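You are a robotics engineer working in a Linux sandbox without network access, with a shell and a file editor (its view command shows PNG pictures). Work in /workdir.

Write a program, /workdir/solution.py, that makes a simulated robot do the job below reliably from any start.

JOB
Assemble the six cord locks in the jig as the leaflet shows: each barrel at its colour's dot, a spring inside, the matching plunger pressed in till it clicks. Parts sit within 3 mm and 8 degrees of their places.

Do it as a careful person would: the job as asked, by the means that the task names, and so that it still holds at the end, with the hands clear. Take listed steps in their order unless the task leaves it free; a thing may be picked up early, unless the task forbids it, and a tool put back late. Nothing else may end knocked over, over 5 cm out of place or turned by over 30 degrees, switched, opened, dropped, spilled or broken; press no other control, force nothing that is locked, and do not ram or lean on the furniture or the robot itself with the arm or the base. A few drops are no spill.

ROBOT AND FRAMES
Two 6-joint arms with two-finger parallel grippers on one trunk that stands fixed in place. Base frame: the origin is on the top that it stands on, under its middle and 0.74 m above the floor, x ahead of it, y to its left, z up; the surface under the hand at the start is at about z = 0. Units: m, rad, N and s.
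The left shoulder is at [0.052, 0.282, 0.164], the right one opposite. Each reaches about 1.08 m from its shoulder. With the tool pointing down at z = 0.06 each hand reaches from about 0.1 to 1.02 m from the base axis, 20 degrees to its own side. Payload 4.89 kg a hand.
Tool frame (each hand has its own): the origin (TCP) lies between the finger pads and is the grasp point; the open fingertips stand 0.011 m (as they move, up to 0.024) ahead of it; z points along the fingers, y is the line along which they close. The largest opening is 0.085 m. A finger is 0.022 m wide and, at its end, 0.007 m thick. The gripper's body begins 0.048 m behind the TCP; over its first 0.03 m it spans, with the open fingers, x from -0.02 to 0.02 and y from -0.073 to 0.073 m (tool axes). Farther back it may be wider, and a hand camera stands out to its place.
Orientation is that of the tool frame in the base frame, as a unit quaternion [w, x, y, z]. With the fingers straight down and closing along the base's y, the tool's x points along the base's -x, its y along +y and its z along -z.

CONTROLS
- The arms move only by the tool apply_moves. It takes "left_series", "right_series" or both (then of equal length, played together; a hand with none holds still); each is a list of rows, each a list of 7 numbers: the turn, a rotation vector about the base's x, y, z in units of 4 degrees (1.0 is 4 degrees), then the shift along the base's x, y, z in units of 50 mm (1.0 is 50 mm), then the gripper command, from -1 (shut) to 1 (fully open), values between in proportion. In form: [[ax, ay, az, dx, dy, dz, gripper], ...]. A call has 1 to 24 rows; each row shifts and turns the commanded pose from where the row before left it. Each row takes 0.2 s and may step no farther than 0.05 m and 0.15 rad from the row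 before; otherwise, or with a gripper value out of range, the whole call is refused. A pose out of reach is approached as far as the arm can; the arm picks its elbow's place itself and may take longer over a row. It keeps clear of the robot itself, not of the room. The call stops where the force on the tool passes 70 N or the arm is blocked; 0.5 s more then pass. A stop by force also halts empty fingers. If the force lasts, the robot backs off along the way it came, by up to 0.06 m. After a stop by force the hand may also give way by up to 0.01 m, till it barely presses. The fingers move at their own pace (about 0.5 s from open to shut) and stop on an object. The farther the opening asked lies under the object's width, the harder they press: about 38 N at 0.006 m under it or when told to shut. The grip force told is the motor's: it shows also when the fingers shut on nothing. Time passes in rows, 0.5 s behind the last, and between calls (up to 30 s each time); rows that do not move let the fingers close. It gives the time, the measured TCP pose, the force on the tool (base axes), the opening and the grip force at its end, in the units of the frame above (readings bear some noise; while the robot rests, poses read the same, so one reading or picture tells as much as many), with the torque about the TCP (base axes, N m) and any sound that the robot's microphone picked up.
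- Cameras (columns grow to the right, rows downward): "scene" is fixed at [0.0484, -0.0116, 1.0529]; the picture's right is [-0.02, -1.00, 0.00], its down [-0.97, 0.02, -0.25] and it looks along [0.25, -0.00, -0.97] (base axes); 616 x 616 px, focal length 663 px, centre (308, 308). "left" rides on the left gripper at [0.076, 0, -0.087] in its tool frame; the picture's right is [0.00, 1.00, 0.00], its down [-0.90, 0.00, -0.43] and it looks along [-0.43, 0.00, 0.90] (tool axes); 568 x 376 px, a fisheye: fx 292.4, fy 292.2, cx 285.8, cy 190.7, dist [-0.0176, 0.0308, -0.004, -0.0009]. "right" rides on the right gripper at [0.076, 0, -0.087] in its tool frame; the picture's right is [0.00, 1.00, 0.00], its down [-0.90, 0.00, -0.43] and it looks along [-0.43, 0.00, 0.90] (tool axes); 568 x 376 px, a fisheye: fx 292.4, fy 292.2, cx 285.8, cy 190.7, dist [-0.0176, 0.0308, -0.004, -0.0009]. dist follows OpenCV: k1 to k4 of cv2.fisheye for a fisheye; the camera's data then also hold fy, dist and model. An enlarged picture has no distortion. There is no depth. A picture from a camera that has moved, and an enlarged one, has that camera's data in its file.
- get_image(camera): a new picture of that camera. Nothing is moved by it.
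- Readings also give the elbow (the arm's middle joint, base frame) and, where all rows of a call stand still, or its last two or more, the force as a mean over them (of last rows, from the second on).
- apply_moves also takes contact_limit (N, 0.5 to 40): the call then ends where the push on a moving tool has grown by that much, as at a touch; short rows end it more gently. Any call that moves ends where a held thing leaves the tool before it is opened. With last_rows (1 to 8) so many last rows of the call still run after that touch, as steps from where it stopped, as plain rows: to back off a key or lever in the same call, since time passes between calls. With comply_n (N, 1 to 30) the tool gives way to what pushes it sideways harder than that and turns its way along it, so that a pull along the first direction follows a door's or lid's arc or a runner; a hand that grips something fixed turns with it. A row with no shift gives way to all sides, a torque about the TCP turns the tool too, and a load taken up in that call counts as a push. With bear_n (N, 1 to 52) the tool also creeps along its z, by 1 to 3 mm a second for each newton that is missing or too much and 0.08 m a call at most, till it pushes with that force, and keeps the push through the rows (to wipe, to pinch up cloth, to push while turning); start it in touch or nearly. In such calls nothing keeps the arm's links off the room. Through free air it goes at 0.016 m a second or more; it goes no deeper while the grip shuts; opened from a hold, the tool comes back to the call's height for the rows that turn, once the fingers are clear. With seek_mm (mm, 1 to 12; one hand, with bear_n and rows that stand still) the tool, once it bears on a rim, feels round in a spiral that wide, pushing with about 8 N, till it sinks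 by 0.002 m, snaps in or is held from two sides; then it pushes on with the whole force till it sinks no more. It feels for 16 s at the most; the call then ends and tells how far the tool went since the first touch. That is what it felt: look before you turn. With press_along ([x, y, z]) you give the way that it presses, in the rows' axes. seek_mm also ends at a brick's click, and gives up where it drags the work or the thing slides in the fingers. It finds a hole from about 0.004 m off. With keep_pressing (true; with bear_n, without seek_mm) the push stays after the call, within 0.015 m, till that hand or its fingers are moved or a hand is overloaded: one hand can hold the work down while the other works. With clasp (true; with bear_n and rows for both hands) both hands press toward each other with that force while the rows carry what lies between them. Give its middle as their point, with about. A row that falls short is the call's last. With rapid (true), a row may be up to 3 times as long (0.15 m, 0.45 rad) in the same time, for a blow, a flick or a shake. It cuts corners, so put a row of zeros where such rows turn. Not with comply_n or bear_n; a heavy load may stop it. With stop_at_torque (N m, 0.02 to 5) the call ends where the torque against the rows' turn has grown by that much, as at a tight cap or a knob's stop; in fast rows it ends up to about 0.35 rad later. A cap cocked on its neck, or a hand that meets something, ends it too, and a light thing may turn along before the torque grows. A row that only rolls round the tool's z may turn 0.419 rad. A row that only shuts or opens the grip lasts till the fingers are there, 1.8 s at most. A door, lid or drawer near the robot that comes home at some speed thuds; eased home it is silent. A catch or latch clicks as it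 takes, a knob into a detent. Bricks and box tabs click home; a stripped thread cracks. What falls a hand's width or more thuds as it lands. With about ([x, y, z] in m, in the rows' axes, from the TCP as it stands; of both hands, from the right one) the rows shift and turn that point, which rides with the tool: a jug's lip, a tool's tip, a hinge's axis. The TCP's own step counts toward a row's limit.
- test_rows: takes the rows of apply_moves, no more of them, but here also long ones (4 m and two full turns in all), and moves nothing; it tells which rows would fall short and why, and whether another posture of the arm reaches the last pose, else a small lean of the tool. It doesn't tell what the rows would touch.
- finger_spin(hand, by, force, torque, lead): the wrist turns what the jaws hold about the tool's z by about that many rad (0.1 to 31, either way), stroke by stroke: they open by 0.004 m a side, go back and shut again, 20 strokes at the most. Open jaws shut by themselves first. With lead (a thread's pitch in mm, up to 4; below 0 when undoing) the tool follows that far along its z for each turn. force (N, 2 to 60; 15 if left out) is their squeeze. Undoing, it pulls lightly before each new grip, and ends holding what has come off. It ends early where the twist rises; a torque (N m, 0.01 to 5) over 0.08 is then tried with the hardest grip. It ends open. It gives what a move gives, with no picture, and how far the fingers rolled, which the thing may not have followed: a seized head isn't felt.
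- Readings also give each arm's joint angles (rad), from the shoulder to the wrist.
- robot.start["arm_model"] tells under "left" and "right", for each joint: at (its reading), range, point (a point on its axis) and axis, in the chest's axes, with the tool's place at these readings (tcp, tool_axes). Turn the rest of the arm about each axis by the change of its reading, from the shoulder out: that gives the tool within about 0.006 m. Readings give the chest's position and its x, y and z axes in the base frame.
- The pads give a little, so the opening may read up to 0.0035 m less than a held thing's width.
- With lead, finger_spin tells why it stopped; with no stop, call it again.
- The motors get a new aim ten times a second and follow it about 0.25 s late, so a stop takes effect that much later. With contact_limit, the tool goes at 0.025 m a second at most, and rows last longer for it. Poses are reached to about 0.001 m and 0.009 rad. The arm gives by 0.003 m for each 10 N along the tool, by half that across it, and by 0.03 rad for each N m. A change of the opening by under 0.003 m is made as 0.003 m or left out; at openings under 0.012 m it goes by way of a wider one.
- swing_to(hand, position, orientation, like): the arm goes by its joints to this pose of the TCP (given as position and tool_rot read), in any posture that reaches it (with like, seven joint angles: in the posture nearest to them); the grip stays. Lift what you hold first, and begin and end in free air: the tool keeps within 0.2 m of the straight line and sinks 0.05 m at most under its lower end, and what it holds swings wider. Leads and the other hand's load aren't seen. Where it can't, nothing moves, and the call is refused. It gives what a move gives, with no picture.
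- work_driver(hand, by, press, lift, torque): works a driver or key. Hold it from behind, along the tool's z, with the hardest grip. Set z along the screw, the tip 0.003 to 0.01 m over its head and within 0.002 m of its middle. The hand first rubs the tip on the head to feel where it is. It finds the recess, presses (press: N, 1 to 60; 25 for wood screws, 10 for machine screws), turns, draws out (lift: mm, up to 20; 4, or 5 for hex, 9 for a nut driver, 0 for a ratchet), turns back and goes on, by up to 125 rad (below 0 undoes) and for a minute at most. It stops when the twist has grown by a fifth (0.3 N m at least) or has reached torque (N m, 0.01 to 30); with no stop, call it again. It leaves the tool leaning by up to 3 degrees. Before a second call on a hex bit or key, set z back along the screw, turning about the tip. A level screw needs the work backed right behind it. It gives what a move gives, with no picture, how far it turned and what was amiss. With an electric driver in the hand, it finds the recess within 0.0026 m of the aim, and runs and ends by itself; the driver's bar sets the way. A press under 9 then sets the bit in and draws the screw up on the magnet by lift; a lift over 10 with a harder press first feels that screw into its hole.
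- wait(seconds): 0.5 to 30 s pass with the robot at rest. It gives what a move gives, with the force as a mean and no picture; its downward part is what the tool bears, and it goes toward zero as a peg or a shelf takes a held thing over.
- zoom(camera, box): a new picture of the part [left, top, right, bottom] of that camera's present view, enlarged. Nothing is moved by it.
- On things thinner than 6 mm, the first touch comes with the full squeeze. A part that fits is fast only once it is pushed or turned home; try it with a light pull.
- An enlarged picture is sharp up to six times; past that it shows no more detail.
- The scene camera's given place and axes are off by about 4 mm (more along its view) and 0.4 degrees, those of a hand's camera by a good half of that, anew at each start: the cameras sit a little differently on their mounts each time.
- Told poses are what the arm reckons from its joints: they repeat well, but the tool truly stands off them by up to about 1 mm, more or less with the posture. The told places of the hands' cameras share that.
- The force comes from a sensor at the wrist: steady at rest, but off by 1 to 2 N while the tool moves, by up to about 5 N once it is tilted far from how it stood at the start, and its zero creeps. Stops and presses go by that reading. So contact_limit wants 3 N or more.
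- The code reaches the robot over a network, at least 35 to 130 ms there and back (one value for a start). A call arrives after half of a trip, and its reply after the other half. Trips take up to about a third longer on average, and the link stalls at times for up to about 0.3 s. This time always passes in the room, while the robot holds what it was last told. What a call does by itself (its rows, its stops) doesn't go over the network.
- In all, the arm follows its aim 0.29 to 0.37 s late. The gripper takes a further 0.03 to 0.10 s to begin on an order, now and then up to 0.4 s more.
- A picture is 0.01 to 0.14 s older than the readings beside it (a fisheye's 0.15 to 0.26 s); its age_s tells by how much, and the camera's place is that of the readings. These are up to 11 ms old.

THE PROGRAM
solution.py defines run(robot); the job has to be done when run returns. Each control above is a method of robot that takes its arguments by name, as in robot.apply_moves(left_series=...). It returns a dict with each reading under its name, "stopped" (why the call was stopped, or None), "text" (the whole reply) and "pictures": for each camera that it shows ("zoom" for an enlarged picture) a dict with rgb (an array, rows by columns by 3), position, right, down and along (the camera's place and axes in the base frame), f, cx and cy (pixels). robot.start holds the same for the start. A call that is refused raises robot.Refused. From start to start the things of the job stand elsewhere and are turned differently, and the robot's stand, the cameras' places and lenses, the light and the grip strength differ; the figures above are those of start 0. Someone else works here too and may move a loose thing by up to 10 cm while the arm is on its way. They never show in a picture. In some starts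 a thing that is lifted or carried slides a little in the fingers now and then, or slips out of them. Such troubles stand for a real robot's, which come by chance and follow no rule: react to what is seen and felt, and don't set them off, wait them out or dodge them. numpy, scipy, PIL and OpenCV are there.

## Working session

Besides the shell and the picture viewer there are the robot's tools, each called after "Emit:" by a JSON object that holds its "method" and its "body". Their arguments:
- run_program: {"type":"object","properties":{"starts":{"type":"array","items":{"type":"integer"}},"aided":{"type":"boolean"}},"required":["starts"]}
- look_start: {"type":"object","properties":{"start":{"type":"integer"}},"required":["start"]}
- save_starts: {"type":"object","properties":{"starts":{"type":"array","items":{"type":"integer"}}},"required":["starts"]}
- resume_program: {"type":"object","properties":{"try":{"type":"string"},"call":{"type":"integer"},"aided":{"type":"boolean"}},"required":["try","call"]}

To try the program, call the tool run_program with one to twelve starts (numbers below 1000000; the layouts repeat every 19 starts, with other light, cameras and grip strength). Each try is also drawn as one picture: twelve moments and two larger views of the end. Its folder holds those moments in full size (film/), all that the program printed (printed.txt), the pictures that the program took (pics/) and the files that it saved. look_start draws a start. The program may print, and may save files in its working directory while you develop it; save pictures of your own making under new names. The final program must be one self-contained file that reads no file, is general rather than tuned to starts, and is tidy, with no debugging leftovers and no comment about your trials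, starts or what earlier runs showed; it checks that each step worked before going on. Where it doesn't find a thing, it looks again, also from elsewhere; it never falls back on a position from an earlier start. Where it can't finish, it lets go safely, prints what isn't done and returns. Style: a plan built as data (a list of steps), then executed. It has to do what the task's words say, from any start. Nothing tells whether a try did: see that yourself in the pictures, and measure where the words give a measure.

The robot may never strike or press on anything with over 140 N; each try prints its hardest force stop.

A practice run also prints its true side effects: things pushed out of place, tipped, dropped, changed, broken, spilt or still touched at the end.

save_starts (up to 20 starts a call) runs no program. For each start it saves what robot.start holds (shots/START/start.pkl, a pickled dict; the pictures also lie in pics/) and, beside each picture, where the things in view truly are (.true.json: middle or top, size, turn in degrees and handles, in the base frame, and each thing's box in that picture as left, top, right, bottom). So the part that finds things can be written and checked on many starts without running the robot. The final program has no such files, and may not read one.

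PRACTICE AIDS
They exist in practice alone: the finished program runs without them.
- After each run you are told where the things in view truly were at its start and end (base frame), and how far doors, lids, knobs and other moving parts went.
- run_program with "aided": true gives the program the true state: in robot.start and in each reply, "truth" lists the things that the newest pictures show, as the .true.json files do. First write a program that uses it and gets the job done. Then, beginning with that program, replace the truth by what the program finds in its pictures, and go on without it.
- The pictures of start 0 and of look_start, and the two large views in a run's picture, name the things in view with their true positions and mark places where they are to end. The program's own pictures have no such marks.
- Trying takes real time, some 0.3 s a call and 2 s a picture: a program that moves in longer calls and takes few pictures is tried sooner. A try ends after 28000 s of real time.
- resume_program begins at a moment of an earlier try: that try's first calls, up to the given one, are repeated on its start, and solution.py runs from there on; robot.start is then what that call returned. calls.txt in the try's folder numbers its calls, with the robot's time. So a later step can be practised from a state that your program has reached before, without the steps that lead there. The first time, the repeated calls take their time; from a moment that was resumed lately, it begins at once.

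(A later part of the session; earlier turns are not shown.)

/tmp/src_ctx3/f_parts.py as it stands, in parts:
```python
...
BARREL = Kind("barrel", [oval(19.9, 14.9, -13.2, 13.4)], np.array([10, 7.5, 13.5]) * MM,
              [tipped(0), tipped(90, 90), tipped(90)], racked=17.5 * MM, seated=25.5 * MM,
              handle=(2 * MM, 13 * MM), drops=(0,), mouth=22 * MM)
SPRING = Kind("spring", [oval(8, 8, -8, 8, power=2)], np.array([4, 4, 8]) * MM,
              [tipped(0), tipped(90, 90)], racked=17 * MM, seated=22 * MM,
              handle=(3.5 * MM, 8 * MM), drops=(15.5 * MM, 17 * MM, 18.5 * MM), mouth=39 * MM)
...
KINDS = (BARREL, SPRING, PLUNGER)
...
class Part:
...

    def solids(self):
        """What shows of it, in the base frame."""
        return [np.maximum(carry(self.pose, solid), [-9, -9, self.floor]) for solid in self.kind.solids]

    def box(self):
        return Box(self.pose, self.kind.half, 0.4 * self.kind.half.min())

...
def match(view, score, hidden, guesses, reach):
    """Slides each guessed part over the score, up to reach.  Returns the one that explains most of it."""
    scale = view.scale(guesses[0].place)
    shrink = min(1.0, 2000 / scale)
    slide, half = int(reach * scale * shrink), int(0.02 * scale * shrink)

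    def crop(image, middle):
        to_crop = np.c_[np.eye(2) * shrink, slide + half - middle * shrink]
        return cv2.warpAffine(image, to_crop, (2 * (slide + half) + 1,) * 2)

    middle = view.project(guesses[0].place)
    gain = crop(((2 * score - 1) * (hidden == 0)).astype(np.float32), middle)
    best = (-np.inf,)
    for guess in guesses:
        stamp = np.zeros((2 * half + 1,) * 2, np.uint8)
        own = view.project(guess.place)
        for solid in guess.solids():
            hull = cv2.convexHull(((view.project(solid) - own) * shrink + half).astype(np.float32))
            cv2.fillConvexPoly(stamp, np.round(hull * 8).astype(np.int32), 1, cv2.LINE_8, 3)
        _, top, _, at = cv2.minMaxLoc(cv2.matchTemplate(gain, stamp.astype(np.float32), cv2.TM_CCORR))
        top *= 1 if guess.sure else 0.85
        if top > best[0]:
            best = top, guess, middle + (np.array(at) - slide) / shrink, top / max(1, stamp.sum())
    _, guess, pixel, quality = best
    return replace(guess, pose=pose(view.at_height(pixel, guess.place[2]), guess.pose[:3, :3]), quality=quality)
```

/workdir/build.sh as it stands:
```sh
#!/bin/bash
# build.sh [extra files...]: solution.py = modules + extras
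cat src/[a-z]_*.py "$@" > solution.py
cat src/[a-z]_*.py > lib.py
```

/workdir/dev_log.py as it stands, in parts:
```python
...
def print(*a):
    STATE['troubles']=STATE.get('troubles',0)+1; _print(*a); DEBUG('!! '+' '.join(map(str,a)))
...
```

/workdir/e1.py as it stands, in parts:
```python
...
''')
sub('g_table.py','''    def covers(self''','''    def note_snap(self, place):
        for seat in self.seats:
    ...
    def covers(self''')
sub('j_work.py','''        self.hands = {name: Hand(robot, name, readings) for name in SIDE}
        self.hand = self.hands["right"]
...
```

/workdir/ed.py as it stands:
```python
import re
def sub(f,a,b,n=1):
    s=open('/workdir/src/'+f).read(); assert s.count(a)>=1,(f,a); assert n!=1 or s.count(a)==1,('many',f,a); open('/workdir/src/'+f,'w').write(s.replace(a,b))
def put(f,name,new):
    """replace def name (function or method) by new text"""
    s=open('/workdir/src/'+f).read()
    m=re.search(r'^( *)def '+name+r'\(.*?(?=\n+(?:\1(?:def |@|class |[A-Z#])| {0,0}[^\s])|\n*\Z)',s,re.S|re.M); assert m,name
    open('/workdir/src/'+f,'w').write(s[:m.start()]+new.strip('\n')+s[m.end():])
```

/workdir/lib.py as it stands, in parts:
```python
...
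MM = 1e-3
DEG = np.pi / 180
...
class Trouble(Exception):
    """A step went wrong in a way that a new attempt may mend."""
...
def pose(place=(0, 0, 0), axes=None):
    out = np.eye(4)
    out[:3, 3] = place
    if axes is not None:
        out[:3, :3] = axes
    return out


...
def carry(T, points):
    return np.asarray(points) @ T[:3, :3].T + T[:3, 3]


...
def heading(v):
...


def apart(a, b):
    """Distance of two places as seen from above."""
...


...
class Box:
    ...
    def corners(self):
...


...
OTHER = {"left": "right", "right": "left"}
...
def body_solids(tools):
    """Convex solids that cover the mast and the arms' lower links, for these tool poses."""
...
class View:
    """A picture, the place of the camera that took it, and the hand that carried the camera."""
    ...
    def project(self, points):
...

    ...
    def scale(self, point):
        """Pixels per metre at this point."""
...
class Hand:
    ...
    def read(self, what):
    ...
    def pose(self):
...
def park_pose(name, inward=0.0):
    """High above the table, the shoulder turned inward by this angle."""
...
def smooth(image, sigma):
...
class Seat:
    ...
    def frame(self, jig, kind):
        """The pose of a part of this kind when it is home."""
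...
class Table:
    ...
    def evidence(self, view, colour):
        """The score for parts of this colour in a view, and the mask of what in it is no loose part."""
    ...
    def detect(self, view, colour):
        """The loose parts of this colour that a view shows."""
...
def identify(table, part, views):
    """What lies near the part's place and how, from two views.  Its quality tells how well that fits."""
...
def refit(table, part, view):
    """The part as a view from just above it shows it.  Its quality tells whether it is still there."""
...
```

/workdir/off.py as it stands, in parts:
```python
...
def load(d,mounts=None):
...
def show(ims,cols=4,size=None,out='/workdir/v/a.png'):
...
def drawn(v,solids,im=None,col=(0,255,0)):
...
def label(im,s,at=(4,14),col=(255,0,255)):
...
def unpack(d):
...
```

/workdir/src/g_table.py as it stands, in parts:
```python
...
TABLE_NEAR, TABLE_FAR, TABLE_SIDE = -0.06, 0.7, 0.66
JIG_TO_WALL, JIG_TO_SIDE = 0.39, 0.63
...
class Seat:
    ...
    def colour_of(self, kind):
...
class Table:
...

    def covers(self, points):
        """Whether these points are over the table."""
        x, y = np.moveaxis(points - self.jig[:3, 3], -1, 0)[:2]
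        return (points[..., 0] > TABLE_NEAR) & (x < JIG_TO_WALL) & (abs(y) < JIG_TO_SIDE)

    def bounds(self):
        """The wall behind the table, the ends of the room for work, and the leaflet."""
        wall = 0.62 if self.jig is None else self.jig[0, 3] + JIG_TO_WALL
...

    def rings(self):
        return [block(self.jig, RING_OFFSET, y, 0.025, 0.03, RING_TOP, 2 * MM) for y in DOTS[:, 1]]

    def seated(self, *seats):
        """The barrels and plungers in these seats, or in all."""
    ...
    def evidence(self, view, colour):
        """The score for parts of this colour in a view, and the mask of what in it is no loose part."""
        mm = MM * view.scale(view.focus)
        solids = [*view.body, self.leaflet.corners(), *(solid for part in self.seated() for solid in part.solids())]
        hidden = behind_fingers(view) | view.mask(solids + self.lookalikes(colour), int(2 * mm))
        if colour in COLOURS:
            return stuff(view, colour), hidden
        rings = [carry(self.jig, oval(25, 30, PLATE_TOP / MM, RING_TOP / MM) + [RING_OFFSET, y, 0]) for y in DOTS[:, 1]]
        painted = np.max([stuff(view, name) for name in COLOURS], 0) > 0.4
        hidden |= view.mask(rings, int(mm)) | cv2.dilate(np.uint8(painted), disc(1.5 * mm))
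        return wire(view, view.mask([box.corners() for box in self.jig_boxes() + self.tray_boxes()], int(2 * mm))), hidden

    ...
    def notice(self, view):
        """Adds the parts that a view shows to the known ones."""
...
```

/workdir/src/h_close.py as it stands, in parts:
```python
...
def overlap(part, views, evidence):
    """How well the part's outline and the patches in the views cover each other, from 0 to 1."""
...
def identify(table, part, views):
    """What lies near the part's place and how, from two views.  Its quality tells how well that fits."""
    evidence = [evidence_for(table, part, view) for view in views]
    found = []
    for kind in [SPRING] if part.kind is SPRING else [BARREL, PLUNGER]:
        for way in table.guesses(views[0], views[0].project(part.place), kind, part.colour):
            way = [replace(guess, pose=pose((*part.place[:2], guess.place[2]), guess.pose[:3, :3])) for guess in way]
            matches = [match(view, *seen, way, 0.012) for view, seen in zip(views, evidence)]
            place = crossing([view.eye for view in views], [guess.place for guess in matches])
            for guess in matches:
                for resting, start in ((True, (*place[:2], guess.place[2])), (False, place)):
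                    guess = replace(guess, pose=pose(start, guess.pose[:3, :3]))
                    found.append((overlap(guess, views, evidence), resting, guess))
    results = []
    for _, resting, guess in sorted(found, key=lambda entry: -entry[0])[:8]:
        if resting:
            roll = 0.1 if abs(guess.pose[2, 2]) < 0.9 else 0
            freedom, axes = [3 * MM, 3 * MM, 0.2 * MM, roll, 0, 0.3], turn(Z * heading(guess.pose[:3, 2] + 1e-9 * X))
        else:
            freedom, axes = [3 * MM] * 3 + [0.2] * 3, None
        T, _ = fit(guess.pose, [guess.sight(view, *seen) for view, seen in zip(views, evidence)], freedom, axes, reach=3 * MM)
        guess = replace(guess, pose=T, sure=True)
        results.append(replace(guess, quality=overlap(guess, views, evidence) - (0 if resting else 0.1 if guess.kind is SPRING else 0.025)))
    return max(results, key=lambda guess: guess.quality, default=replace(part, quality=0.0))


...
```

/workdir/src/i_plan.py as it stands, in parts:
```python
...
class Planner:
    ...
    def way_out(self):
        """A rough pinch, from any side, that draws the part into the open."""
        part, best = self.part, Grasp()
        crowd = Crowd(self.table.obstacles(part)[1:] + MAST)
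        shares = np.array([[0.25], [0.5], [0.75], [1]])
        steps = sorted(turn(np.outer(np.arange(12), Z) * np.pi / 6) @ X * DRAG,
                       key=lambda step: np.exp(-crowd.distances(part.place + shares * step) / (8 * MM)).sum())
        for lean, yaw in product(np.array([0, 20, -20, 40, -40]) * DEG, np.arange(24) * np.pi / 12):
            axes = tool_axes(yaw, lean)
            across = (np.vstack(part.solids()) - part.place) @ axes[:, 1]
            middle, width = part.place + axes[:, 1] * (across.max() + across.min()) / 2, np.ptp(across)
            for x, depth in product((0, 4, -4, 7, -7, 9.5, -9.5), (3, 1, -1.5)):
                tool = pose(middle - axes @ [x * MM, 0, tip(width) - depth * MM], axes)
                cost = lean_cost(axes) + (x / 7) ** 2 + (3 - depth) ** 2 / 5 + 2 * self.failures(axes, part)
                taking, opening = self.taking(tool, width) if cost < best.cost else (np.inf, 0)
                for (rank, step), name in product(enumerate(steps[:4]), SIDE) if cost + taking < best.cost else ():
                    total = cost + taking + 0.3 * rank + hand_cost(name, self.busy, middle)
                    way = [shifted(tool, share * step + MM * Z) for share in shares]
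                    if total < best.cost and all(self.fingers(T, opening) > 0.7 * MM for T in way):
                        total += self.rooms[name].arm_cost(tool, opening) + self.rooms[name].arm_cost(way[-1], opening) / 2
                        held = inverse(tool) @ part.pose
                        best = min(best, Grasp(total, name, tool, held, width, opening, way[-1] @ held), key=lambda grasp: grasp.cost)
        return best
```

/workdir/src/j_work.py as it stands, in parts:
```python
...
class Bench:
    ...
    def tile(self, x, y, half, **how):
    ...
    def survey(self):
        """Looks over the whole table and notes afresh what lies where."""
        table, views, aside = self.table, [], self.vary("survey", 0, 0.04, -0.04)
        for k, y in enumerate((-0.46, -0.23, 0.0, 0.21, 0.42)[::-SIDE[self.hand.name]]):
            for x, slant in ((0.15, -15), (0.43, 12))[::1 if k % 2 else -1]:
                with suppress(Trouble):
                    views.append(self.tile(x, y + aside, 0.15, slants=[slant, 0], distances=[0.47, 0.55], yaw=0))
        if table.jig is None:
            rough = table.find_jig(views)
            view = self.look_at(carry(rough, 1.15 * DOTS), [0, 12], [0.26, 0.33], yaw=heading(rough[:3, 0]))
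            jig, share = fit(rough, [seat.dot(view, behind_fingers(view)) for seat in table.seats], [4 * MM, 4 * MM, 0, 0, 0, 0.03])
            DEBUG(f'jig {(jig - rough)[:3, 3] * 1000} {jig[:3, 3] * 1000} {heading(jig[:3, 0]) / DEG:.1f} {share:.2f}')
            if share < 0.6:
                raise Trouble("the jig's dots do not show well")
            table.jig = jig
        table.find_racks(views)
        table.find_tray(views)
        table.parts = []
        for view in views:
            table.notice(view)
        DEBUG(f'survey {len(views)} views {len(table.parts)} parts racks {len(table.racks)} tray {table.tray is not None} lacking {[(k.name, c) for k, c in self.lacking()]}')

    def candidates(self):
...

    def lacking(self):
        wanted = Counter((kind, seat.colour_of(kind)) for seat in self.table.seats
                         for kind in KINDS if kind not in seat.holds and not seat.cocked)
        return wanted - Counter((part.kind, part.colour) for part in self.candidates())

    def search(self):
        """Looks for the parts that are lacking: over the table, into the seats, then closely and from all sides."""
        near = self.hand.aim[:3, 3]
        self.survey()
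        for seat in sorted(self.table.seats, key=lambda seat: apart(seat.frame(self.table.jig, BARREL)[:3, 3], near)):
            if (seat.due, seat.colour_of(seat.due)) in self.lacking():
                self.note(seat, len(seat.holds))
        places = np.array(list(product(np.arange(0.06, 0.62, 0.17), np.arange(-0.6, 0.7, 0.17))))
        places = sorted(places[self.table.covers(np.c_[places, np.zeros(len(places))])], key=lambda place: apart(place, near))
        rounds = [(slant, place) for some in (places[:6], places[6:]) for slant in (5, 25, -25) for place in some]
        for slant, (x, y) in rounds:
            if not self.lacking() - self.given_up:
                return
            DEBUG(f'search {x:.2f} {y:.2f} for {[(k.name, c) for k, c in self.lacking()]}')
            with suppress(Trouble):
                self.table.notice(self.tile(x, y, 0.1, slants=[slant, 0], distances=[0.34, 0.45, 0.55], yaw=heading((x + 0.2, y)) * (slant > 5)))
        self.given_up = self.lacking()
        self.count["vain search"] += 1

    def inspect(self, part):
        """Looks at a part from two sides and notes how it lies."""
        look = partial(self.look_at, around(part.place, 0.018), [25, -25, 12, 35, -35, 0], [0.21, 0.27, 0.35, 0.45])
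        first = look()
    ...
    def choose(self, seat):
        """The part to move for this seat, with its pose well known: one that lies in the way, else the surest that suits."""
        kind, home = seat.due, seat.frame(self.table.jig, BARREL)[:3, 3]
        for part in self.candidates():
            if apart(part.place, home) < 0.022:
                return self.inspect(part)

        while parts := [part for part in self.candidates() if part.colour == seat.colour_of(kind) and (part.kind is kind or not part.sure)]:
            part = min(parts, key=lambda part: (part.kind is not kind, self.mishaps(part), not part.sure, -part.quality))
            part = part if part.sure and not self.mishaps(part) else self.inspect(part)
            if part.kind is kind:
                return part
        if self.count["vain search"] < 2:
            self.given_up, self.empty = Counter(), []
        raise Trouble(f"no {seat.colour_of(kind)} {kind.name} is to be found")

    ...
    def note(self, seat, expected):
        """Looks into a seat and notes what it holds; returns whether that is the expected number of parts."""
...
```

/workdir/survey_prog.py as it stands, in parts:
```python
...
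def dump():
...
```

View /workdir/v/a.png

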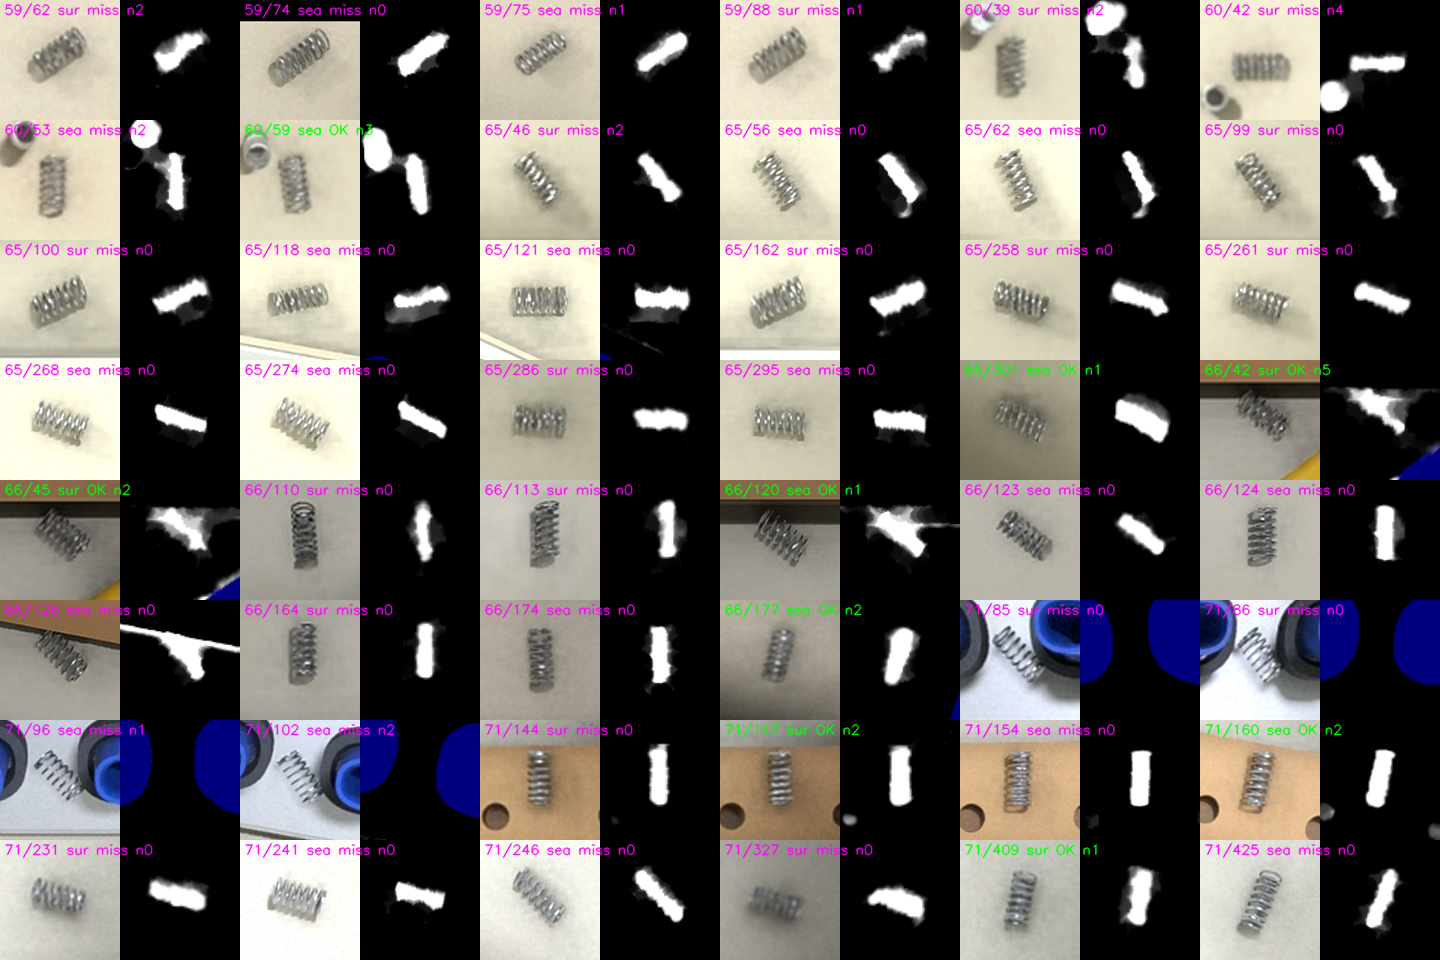

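```bash
cd /workdir && cat > /tmp/e4.py <<'E'
exec(open('/workdir/ed.py').read())
put('f_parts.py','solids','''
    def solids(self):
        """What shows of it, in the base frame.  Of a lying spring that is only its gleaming crest."""
        size = [0.6, 0.6, 1] if self.kind is SPRING and not self.upright else 1
        return [np.maximum(carry(self.pose, solid * size), [-9, -9, self.floor]) for solid in self.kind.solids]
''')
sub('i_plan.py','across = (np.vstack(part.solids()) - part.place) @ axes[:, 1]','across = np.vstack(part.kind.solids) @ part.pose[:3, :3].T @ axes[:, 1]')
E
python3 /tmp/e4.py; python3 t18.py; cat > t21.py <<'E'
exec(open('off.py').read())
def DEBUG(s): pass
ims=[]; n=Counter(); part=int(sys.argv[1])
for d in sorted(glob.glob('runs/029_*')+glob.glob('runs/030_*')+glob.glob('runs/023_*'))[part::2]:
    E=pickle.load(open(d+'/views.pkl','rb')); seen=[]; cnt=0
    jig=next(e['table'] for e in E if e['table']['jig'] is not None and e['table']['parts'])
    for k,e in enumerate(E):
        if e['tag'] not in('survey','search') or not e['truth']: continue
        cnt+=1
        if cnt>45: break
        p=dict(e['picture']); p['rgb']=cv2.imdecode(p['rgb'],cv2.IMREAD_COLOR); v=View(p,e['tool'],e['mount'],e['gap'],e['focus'])
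        tb=unpack(e['table'] if e['table']['parts'] else jig)
        v.body=body_solids({e['hand']:v.tool,OTHER[e['hand']]:park_pose(OTHER[e['hand']])})
        T=[t for t in e['truth'] if 'spring' in t['name'] and 'holder' not in t['name']]
        for f in tb.detect(v,'steel'):
            t=min(T,key=lambda t:apart(t['centre'],f.place),default=None)
            if t and apart(t['centre'],f.place)<0.012:
                n['true',30<(t.get('tilt') or 0)<150,f.upright,f.sure]+=1; continue
            n['false',f.upright,f.sure]+=1
            if any(apart(f.place,s)<0.02 for s in seen): continue
            seen.append(f.place); c=f.place
            s,h=tb.evidence(v,'steel'); x,y=v.project(c); r=0.03*v.scale(c); M=np.array([[60/r,0,60-x*60/r],[0,60/r,60-y*60/r]])
            a=cv2.warpAffine(v.rgb,M,(120,120),flags=cv2.INTER_CUBIC); b=cv2.warpAffine(np.dstack([s*255,s*255,np.maximum(s,h*.5)*255]).astype(np.uint8),M,(120,120))
            ims.append(label(np.hstack([a,b]).copy(),f"{d[-2:]}/{k} {c[0]*1000:.0f},{c[1]*1000:.0f} q{f.quality:.2f} {'U' if f.upright else 'L'}",col=(255,0,255)))
print(sorted(n.items(),key=str),len(ims)); pickle.dump(ims,open(f'/tmp/fp{part}.pkl','wb'))
E
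(python3 t21.py 0 & python3 t21.py 1; wait); python3 -c "
exec(open('off.py').read())
ims=pickle.load(open('/tmp/fp0.pkl','rb'))+pickle.load(open('/tmp/fp1.pkl','rb')); show(ims[:48],6)"
```

```text
Counter({('search', True): 21, ('survey', True): 19, ('search', False): 5, ('survey', False): 4})
[(('false', np.True_, np.True_), 1), (('true', False, np.True_, np.False_), 43), (('true', False, np.True_, np.True_), 196), (('true', True, np.False_, False), 8)] 1
[(('false', np.True_, np.True_), 1), (('true', False, np.True_, np.False_), 50), (('true', False, np.True_, np.True_), 154), (('true', True, np.False_, False), 7)] 1
```

View /workdir/v/a.png

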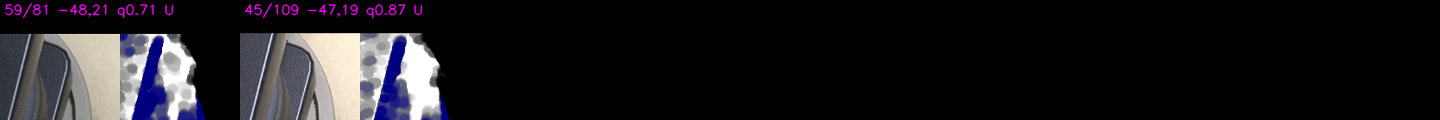

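```bash
cd /workdir && cat > /tmp/e5.py <<'E'
exec(open('/workdir/ed.py').read())
put('g_table.py','covers','''
    def covers(self, points):
        """Whether these points are over the table, clear of the mast's foot."""
        x, y = np.moveaxis(points, -1, 0)[:2]
        within = (x > TABLE_NEAR) & (x < self.jig[0, 3] + JIG_TO_WALL) & (abs(y - self.jig[1, 3]) < JIG_TO_SIDE)
        return within & (np.hypot(x, y) > 0.06)
''')
E
python3 /tmp/e5.py; cat > t22.py <<'E'
exec(open('off.py').read())
def DEBUG(s): pass
ims=[]
def mk(e):
    p=dict(e['picture']); p['rgb']=cv2.imdecode(p['rgb'],cv2.IMREAD_COLOR); v=View(p,e['tool'],e['mount'],e['gap'],e['focus'])
    v.body=body_solids({e['hand']:v.tool,OTHER[e['hand']]:park_pose(OTHER[e['hand']])}); return v
for d in sorted(glob.glob('runs/030_*')+glob.glob('runs/02[2349]_*')):
    E=pickle.load(open(d+'/views.pkl','rb'))
    for k,e in enumerate(E[:-1]):
        if not e['truth']: continue
        t=min(e['truth'],key=lambda t:apart(t['centre'],e['focus']))
        if not('spring' in t['name'] and 'holder' not in t['name'] and 30<(t.get('tilt') or 0)<150 and apart(t['centre'],e['focus'])<0.012): continue
        tb=unpack(e['table'])
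        if not tb.parts: continue
        p=min(tb.parts,key=lambda p:apart(p.place,e['focus']))
        if e['tag']=='inspect' and E[k+1]['tag']=='inspect' and apart(e['focus'],E[k+1]['focus'])<1e-4 and (E[k-1]['tag']!='inspect' or apart(e['focus'],E[k-1]['focus'])>1e-4):
            V=[mk(e),mk(E[k+1])]; f=identify(tb,p,V)
        elif e['tag']=='reach_for': V=[mk(e)]; f=refit(tb,p,V[0])
        else: continue
        print(d[-2:],k,e['tag'][:4],'U' if f.upright else 'L',np.round((f.place-t['centre'])*1000,1),f'q{f.quality:.2f} head {heading(f.pose[:3,2])/DEG%180:.0f} z{f.pose[2,2]:.2f}',{a:t[a] for a in ('yaw','tilt')})
        for v in V: ims.append(drawn(v,f.solids()))
show(ims[:32],8,size=170)
E
python3 t22.py
```

```text
59 157 insp L [-1.3  0.3 -0.1] q0.77 head 124 z0.00 {'yaw': -145.0, 'tilt': 90}
59 159 reac L [-1.   0.  -0.1] q0.95 head 123 z0.00 {'yaw': -145.0, 'tilt': 90}
60 74 insp L [ 0.6 -0.2 -0.2] q0.62 head 4 z-0.00 {'yaw': -90.0, 'tilt': 90}
60 76 reac L [ 1.4 -0.9 -0.2] q0.98 head 180 z-0.00 {'yaw': -90.0, 'tilt': 90}
60 119 insp L [ 0.1 -0.8 -0.3] q0.69 head 9 z0.00 {'yaw': -82.0, 'tilt': 90}
60 121 reac L [ 0.5 -0.9 -0.2] q1.00 head 6 z-0.00 {'yaw': -82.0, 'tilt': 90}
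65 156 insp L [-0.9 -0.4  0.1] q0.55 head 113 z0.00 {'yaw': 23.0, 'tilt': 90}
65 158 reac L [ 0.5  0.6 -0.1] q0.99 head 114 z-0.00 {'yaw': 23.0, 'tilt': 90}
65 250 insp L [-0.3 -0.5 -0.1] q0.51 head 33 z-0.00 {'yaw': -55.0, 'tilt': 90}
65 252 reac L [ 0.1 -0.7 -0.2] q0.99 head 38 z-0.00 {'yaw': -55.0, 'tilt': 90}
65 253 insp L [-0.2 -0.5  0.2] q0.69 head 50 z0.00 {'yaw': -43.0, 'tilt': 90}
65 255 reac L [-0.2 -0.7 -0. ] q0.95 head 46 z0.00 {'yaw': -43.0, 'tilt': 90}
65 277 insp L [-0.3 -0.6  0.1] q0.68 head 113 z0.00 {'yaw': -158.0, 'tilt': 90}
65 279 reac L [-1.2 -1.   0. ] q0.98 head 115 z-0.00 {'yaw': -158.0, 'tilt': 90}
65 280 insp L [-0.3  0.2 -0.1] q0.70 head 90 z-0.00 {'yaw': 179.0, 'tilt': 90}
65 282 reac L [-0.2  0.1 -0.1] q1.00 head 89 z0.00 {'yaw': 179.0, 'tilt': 90}
65 341 insp L [ 0.2 -0.   0.2] q0.70 head 77 z0.00 {'yaw': -5.0, 'tilt': 90}
65 343 reac L [-1.  -2.9 -0. ] q1.00 head 84 z-0.00 {'yaw': -5.0, 'tilt': 90}
65 367 insp L [0.4 0.7 0.1] q0.80 head 71 z0.00 {'yaw': 162.0, 'tilt': 90}
65 369 reac L [0.8 2.7 0.1] q1.00 head 64 z-0.00 {'yaw': 162.0, 'tilt': 90}
66 153 insp U [-1.   2.7  4. ] q0.40 head 103 z1.00 {'yaw': -36.0, 'tilt': 90}
66 155 reac L [-0.5  0.9  0.1] q1.00 head 58 z-0.00 {'yaw': -36.0, 'tilt': 90}
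66 251 insp L [-0.1  0.5  0.4] q0.62 head 0 z0.00 {'yaw': -90.0, 'tilt': 90}
66 253 reac L [-0.8  0.  -0. ] q0.95 head 179 z0.00 {'yaw': -90.0, 'tilt': 90}
66 254 insp L [-0.2  0.5 -0. ] q0.64 head 46 z-0.00 {'yaw': -45.0, 'tilt': 90}
66 256 reac L [-3.7 -3.7 -0.4] q1.00 head 37 z0.00 {'yaw': -45.0, 'tilt': 90}
71 223 insp L [-0.3 -0.   1.4] q0.77 head 2 z-0.00 {'yaw': 90.0, 'tilt': 90}
71 225 reac L [0.  0.2 1.8] q0.99 head 0 z0.00 {'yaw': 90.0, 'tilt': 90}
71 401 insp L [-1.3 -0.   0.1] q0.77 head 74 z-0.00 {'yaw': 165.0, 'tilt': 90}
71 403 reac L [-1.1  0.4 -0.2] q0.98 head 81 z-0.00 {'yaw': 165.0, 'tilt': 90}
71 500 insp L [0.4 0.9 0.1] q0.76 head 169 z-0.00 {'yaw': -101.0, 'tilt': 90}
71 502 reac L [-0.4  0.6 -0.1] q0.95 head 169 z0.00 {'yaw': -101.0, 'tilt': 90}
```

View /workdir/v/a.png

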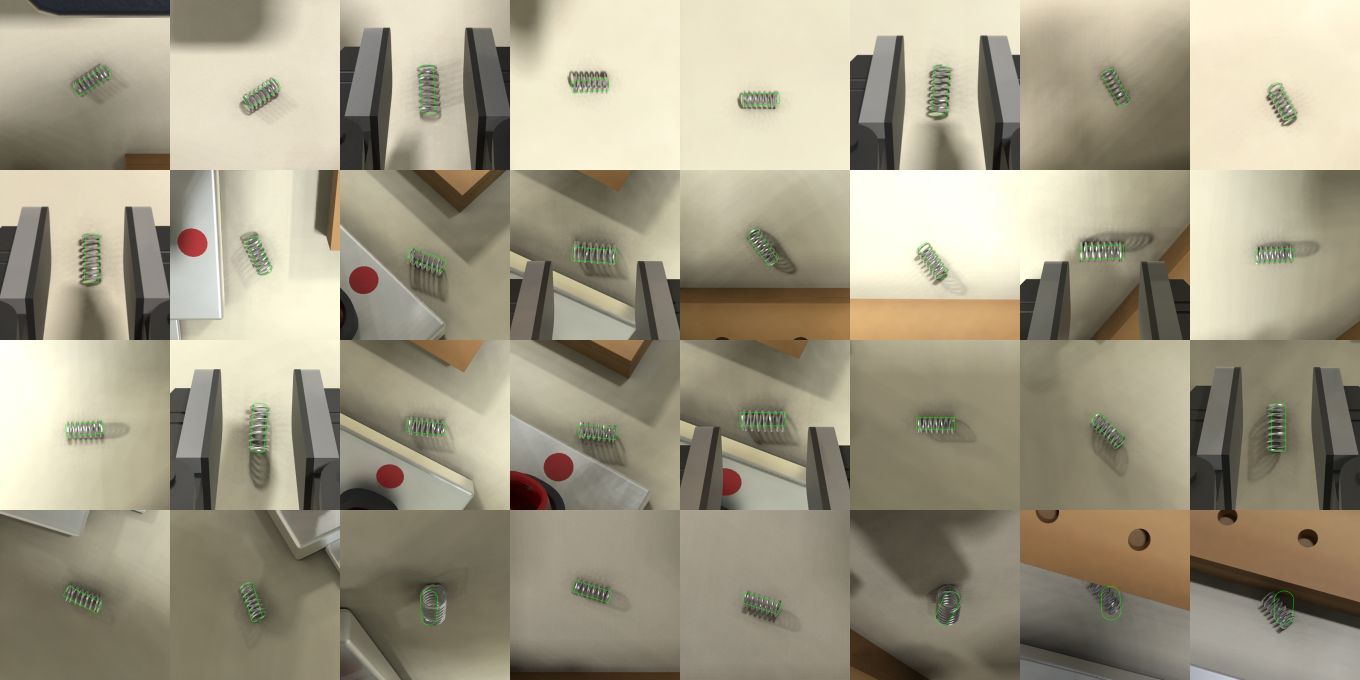

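```bash
cd /workdir && cat > t23.py <<'E'
exec(open('off.py').read())
def DEBUG(s): pass
def mk(e):
    p=dict(e['picture']); p['rgb']=cv2.imdecode(p['rgb'],cv2.IMREAD_COLOR); v=View(p,e['tool'],e['mount'],e['gap'],e['focus'])
    v.body=body_solids({e['hand']:v.tool,OTHER[e['hand']]:park_pose(OTHER[e['hand']])}); return v
R={}; bad=[]
for d in sorted(glob.glob('runs/030_*')+glob.glob('runs/029_*')):
    E=pickle.load(open(d+'/views.pkl','rb'))
    for k,e in enumerate(E):
        if not e['truth'] or e['tag']!='reach_for': continue
        tb=unpack(e['table']); p=min(tb.parts,key=lambda p:apart(p.place,e['focus']))
        t=min(e['truth'],key=lambda t:apart(t['centre'],e['focus']))
        if p.kind.name not in t['name'] or apart(t['centre'],p.place)>0.008: continue
        f=refit(tb,p,mk(e)); err=apart(f.place,t['centre'])*1000; R.setdefault((p.kind.name,bool(p.upright)),[]).append((err,f.quality))
        if err>2.2 or f.quality<0.7: bad.append(f'{d[-2:]}/{k} {p.kind.name[0]}{int(p.upright)} {err:.1f} q{f.quality:.2f}')
for k,r in sorted(R.items()): r=np.array(r); print(k,len(r),np.percentile(r[:,0],(50,90,100)).round(2),r[:,1].min().round(2))
print(bad)
E
python3 t23.py > /tmp/a.txt & sleep 3; cat > /tmp/e6.py <<'E'
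exec(open('/workdir/ed.py').read())
sub('f_parts.py','''        _, top, _, at = cv2.minMaxLoc(cv2.matchTemplate(gain, stamp.astype(np.float32), cv2.TM_CCORR))
        top *= 1 if guess.sure else 0.85
''','''        response = cv2.matchTemplate(gain, stamp.astype(np.float32), cv2.TM_CCORR)
        at = cv2.minMaxLoc(smooth(response, 1.2 * MM * scale * shrink))[3]
        top = response[at[::-1]] * (1 if guess.sure else 0.85)
''')
E
python3 /tmp/e6.py; python3 t23.py > /tmp/b.txt; wait; cat /tmp/a.txt /tmp/b.txt
```

```text
('barrel', False) 27 [0.71 3.51 6.78] 0.81
('barrel', True) 99 [0.68 1.26 2.36] 0.78
('plunger', False) 94 [0.64 1.27 1.86] 0.88
('plunger', True) 31 [0.59 1.18 1.5 ] 0.78
('spring', False) 16 [1.   2.93 5.24] 0.95
('spring', True) 105 [0.53 0.95 1.27] 0.81
['49/31 b1 2.4 q1.00', '53/35 b0 2.6 q1.00', '53/40 b0 6.8 q0.97', '53/62 b0 6.0 q0.91', '53/76 b0 4.0 q0.81', '57/81 b0 3.2 q0.99', '65/343 s0 3.1 q1.00', '65/369 s0 2.8 q1.00', '66/256 s0 5.2 q1.00']
('barrel', False) 27 [0.71 3.49 6.79] 0.81
('barrel', True) 99 [0.68 1.26 2.36] 0.78
('plunger', False) 94 [0.64 1.27 1.86] 0.88
('plunger', True) 31 [0.59 1.18 1.5 ] 0.78
('spring', False) 16 [0.89 2.38 4.1 ] 0.95
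('spring', True) 105 [0.53 0.95 1.27] 0.81
['49/31 b1 2.4 q1.00', '53/35 b0 2.6 q1.00', '53/40 b0 6.8 q0.97', '53/62 b0 5.8 q0.92', '53/76 b0 4.0 q0.81', '57/81 b0 3.2 q0.99', '60/76 s0 4.1 q0.98', '65/369 s0 2.8 q1.00']
```

```bash
cd /workdir && cat > /tmp/e7.py <<'E'
exec(open('/workdir/ed.py').read())
sub('f_parts.py','''        response = cv2.matchTemplate(gain, stamp.astype(np.float32), cv2.TM_CCORR)
        at = cv2.minMaxLoc(smooth(response, 1.2 * MM * scale * shrink))[3]
        top = response[at[::-1]] * (1 if guess.sure else 0.85)
''','''        _, top, _, at = cv2.minMaxLoc(cv2.matchTemplate(gain, stamp.astype(np.float32), cv2.TM_CCORR))
        top *= 1 if guess.sure else 0.85
''')
sub('g_table.py','''    def covers(self, points):''','''    def wanted(self):
        """The kind and colour of each part that is in no seat."""
        return [(kind, seat.colour_of(kind)) for seat in self.seats for kind in KINDS if kind not in seat.holds and not seat.cocked]

    def covers(self, points):''')
sub('g_table.py','''        solids = [*view.body, self.leaflet.corners(), *(solid for part in self.seated() for solid in part.solids())]
''','''        printed = self.leaflet.corners() + 0.035 * self.leaflet.frame[:3, 2]
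        solids = [*view.body, printed, *(solid for part in self.seated() for solid in part.solids())]
''')
sub('h_close.py','''    results = []
    for _, resting''','''    missing = Counter(table.wanted()) - Counter((other.kind, other.colour) for other in table.parts if other.sure and other is not part)
    results = []
    for _, resting''')
sub('h_close.py','''        results.append(replace(guess, quality=overlap(guess, views, evidence) - (0 if resting else 0.1 if guess.kind is SPRING else 0.025)))
''','''        odds = (0 if resting else 0.1 if guess.kind is SPRING else 0.025) + 0.08 * ((guess.kind, guess.colour) not in missing)
        results.append(replace(guess, quality=overlap(guess, views, evidence) - odds))
''')
put('j_work.py','lacking','''
    def lacking(self):
        """How many parts of each colour are nowhere known."""
        return Counter(colour for _, colour in self.table.wanted()) - Counter(part.colour for part in self.candidates())
''')
put('j_work.py','search','''
    def search(self):
        """Looks for the parts that are lacking: over the table, into the seats, then closely and from all sides."""
        table, near = self.table, self.hand.aim[:3, 3]
        self.survey()
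        for seat in sorted(table.seats, key=lambda seat: apart(seat.frame(table.jig, BARREL)[:3, 3], near)):
            if seat.due and seat.colour_of(seat.due) in self.lacking():
                self.note(seat, len(seat.holds))
        places = np.array(list(product(np.arange(0.06, 0.62, 0.17), np.arange(-0.6, 0.7, 0.17), [0])))
        places = sorted(places[table.covers(places)], key=lambda place: apart(place, near))
        rounds = ((places[:6], 0.1, (5, 25, -25)), (table.grey_places(), 0.055, (5,)), (places[6:], 0.1, (5, 25, -25)))
        for some, half, slants in rounds:
            for slant, (x, y, _) in product(slants, some):
                if not self.lacking() - self.given_up:
                    return
                DEBUG(f'search {x:.2f} {y:.2f} for {dict(self.lacking())}')
                with suppress(Trouble):
                    yaw = heading((x + 0.2, y)) if slant > 5 else 0
                    table.notice(self.tile(x, y, half, slants=[slant, 0], distances=[0.34, 0.45, 0.55], yaw=yaw))
        self.given_up = self.lacking()
        self.count["vain search"] += 1
''')
sub('j_work.py','''lacking {[(k.name, c) for k, c in self.lacking()]}')''','''lacking {dict(self.lacking())}')''')
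sub('g_table.py','''    def rings(self):''','''    def grey_places(self):
        """Places that cover the jig and the tray, on which a spring shows only from nearby."""
        places = [carry(self.jig, (0.019, y, 0)) for y in (-0.12, -0.04, 0.04, 0.12)]
        return places + [carry(self.tray, place) for place in product((-0.045, 0.045), (-0.03, 0.03), [0]) if self.tray is not None]

    def rings(self):''')
sub('j_work.py','''        if self.count["vain search"] < 2:
            self.given_up, self.empty = Counter(), []
''','''        if self.count["vain search"] < 2:
            self.given_up, self.empty, self.table.parts = Counter(), [], [part for part in self.table.parts if part.colour != colour]
''')
sub('j_work.py','''        kind, home = seat.due, seat.frame(self.table.jig, BARREL)[:3, 3]
        for part in self.candidates():
            if apart(part.place, home) < 0.022:
                return self.inspect(part)

        while parts := [part for part in self.candidates() if part.colour == seat.colour_of(kind) and (part.kind is kind or not part.sure)]:''','''        kind, colour = seat.due, seat.colour_of(seat.due)
        for part in self.candidates():
            if apart(part.place, seat.frame(self.table.jig, kind)[:3, 3]) < 0.022:
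                return self.inspect(part)
        while parts := [part for part in self.candidates() if part.colour == colour and (part.kind is kind or not part.sure)]:''')
sub('j_work.py','''raise Trouble(f"no {seat.colour_of(kind)} {kind.name} is to be found")''','''raise Trouble(f"no {colour} {kind.name} is to be found")''')
E
python3 /tmp/e7.py; grep -n "def choose" -A18 src/j_work.py
```

```text
194:    def choose(self, seat):
195-        """The part to move for this seat, with its pose well known: one that lies in the way, else the surest that suits."""
196-        kind, colour = seat.due, seat.colour_of(seat.due)
197-        for part in self.candidates():
198-            if apart(part.place, seat.frame(self.table.jig, kind)[:3, 3]) < 0.022:
199-                return self.inspect(part)
200-        while parts := [part for part in self.candidates() if part.colour == colour and (part.kind is kind or not part.sure)]:
201-            part = min(parts, key=lambda part: (part.kind is not kind, self.mishaps(part), not part.sure, -part.quality))
202-            part = part if part.sure and not self.mishaps(part) else self.inspect(part)
203-            if part.kind is kind:
204-                return part
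205-        if self.count["vain search"] < 2:
206-            self.given_up, self.empty, self.table.parts = Counter(), [], [part for part in self.table.parts if part.colour != colour]
207-        raise Trouble(f"no {colour} {kind.name} is to be found")
208-
209-    def look_into(self, seat, turned):
210-        points = around(seat.frame(self.table.jig, BARREL)[:3, 3] + 0.015 * Z, 0.013)
211-        return self.look_at(points, [0], [0.18, 0.24, 0.32], yaw=split_yaw(self.hand.aim[:3, :3])[0] + turned)
212-
```

```bash
cd /workdir && ./build.sh dev_log.py && python3 -c "import ast;ast.parse(open('solution.py').read())" && (python3 t_plan.py 0 14 15 2>&1 | tail -8 | cut -c1-260)
```

```text
0
   NONE yellow plunger [ 358.637 -197.734    6.729]
14
   p0R c3.3 105/10>135/10 o12 h-0,4.0 STAGE[ 170. -140.] r18,9 t0.5,0.1 @[ 144. -160.]
   p3L c4.8 -135/0>-45/-0 o12 h8,5.5 STAGE[210. -80.] r22,17 t4.3,0.1 @[238. -74.]
15
   p3R c4.8 75/0>90/0 o12 h-7,2.5 STAGE[ 250. -100.] r15,7 t4.2,0.0 @[320. -92.]
```

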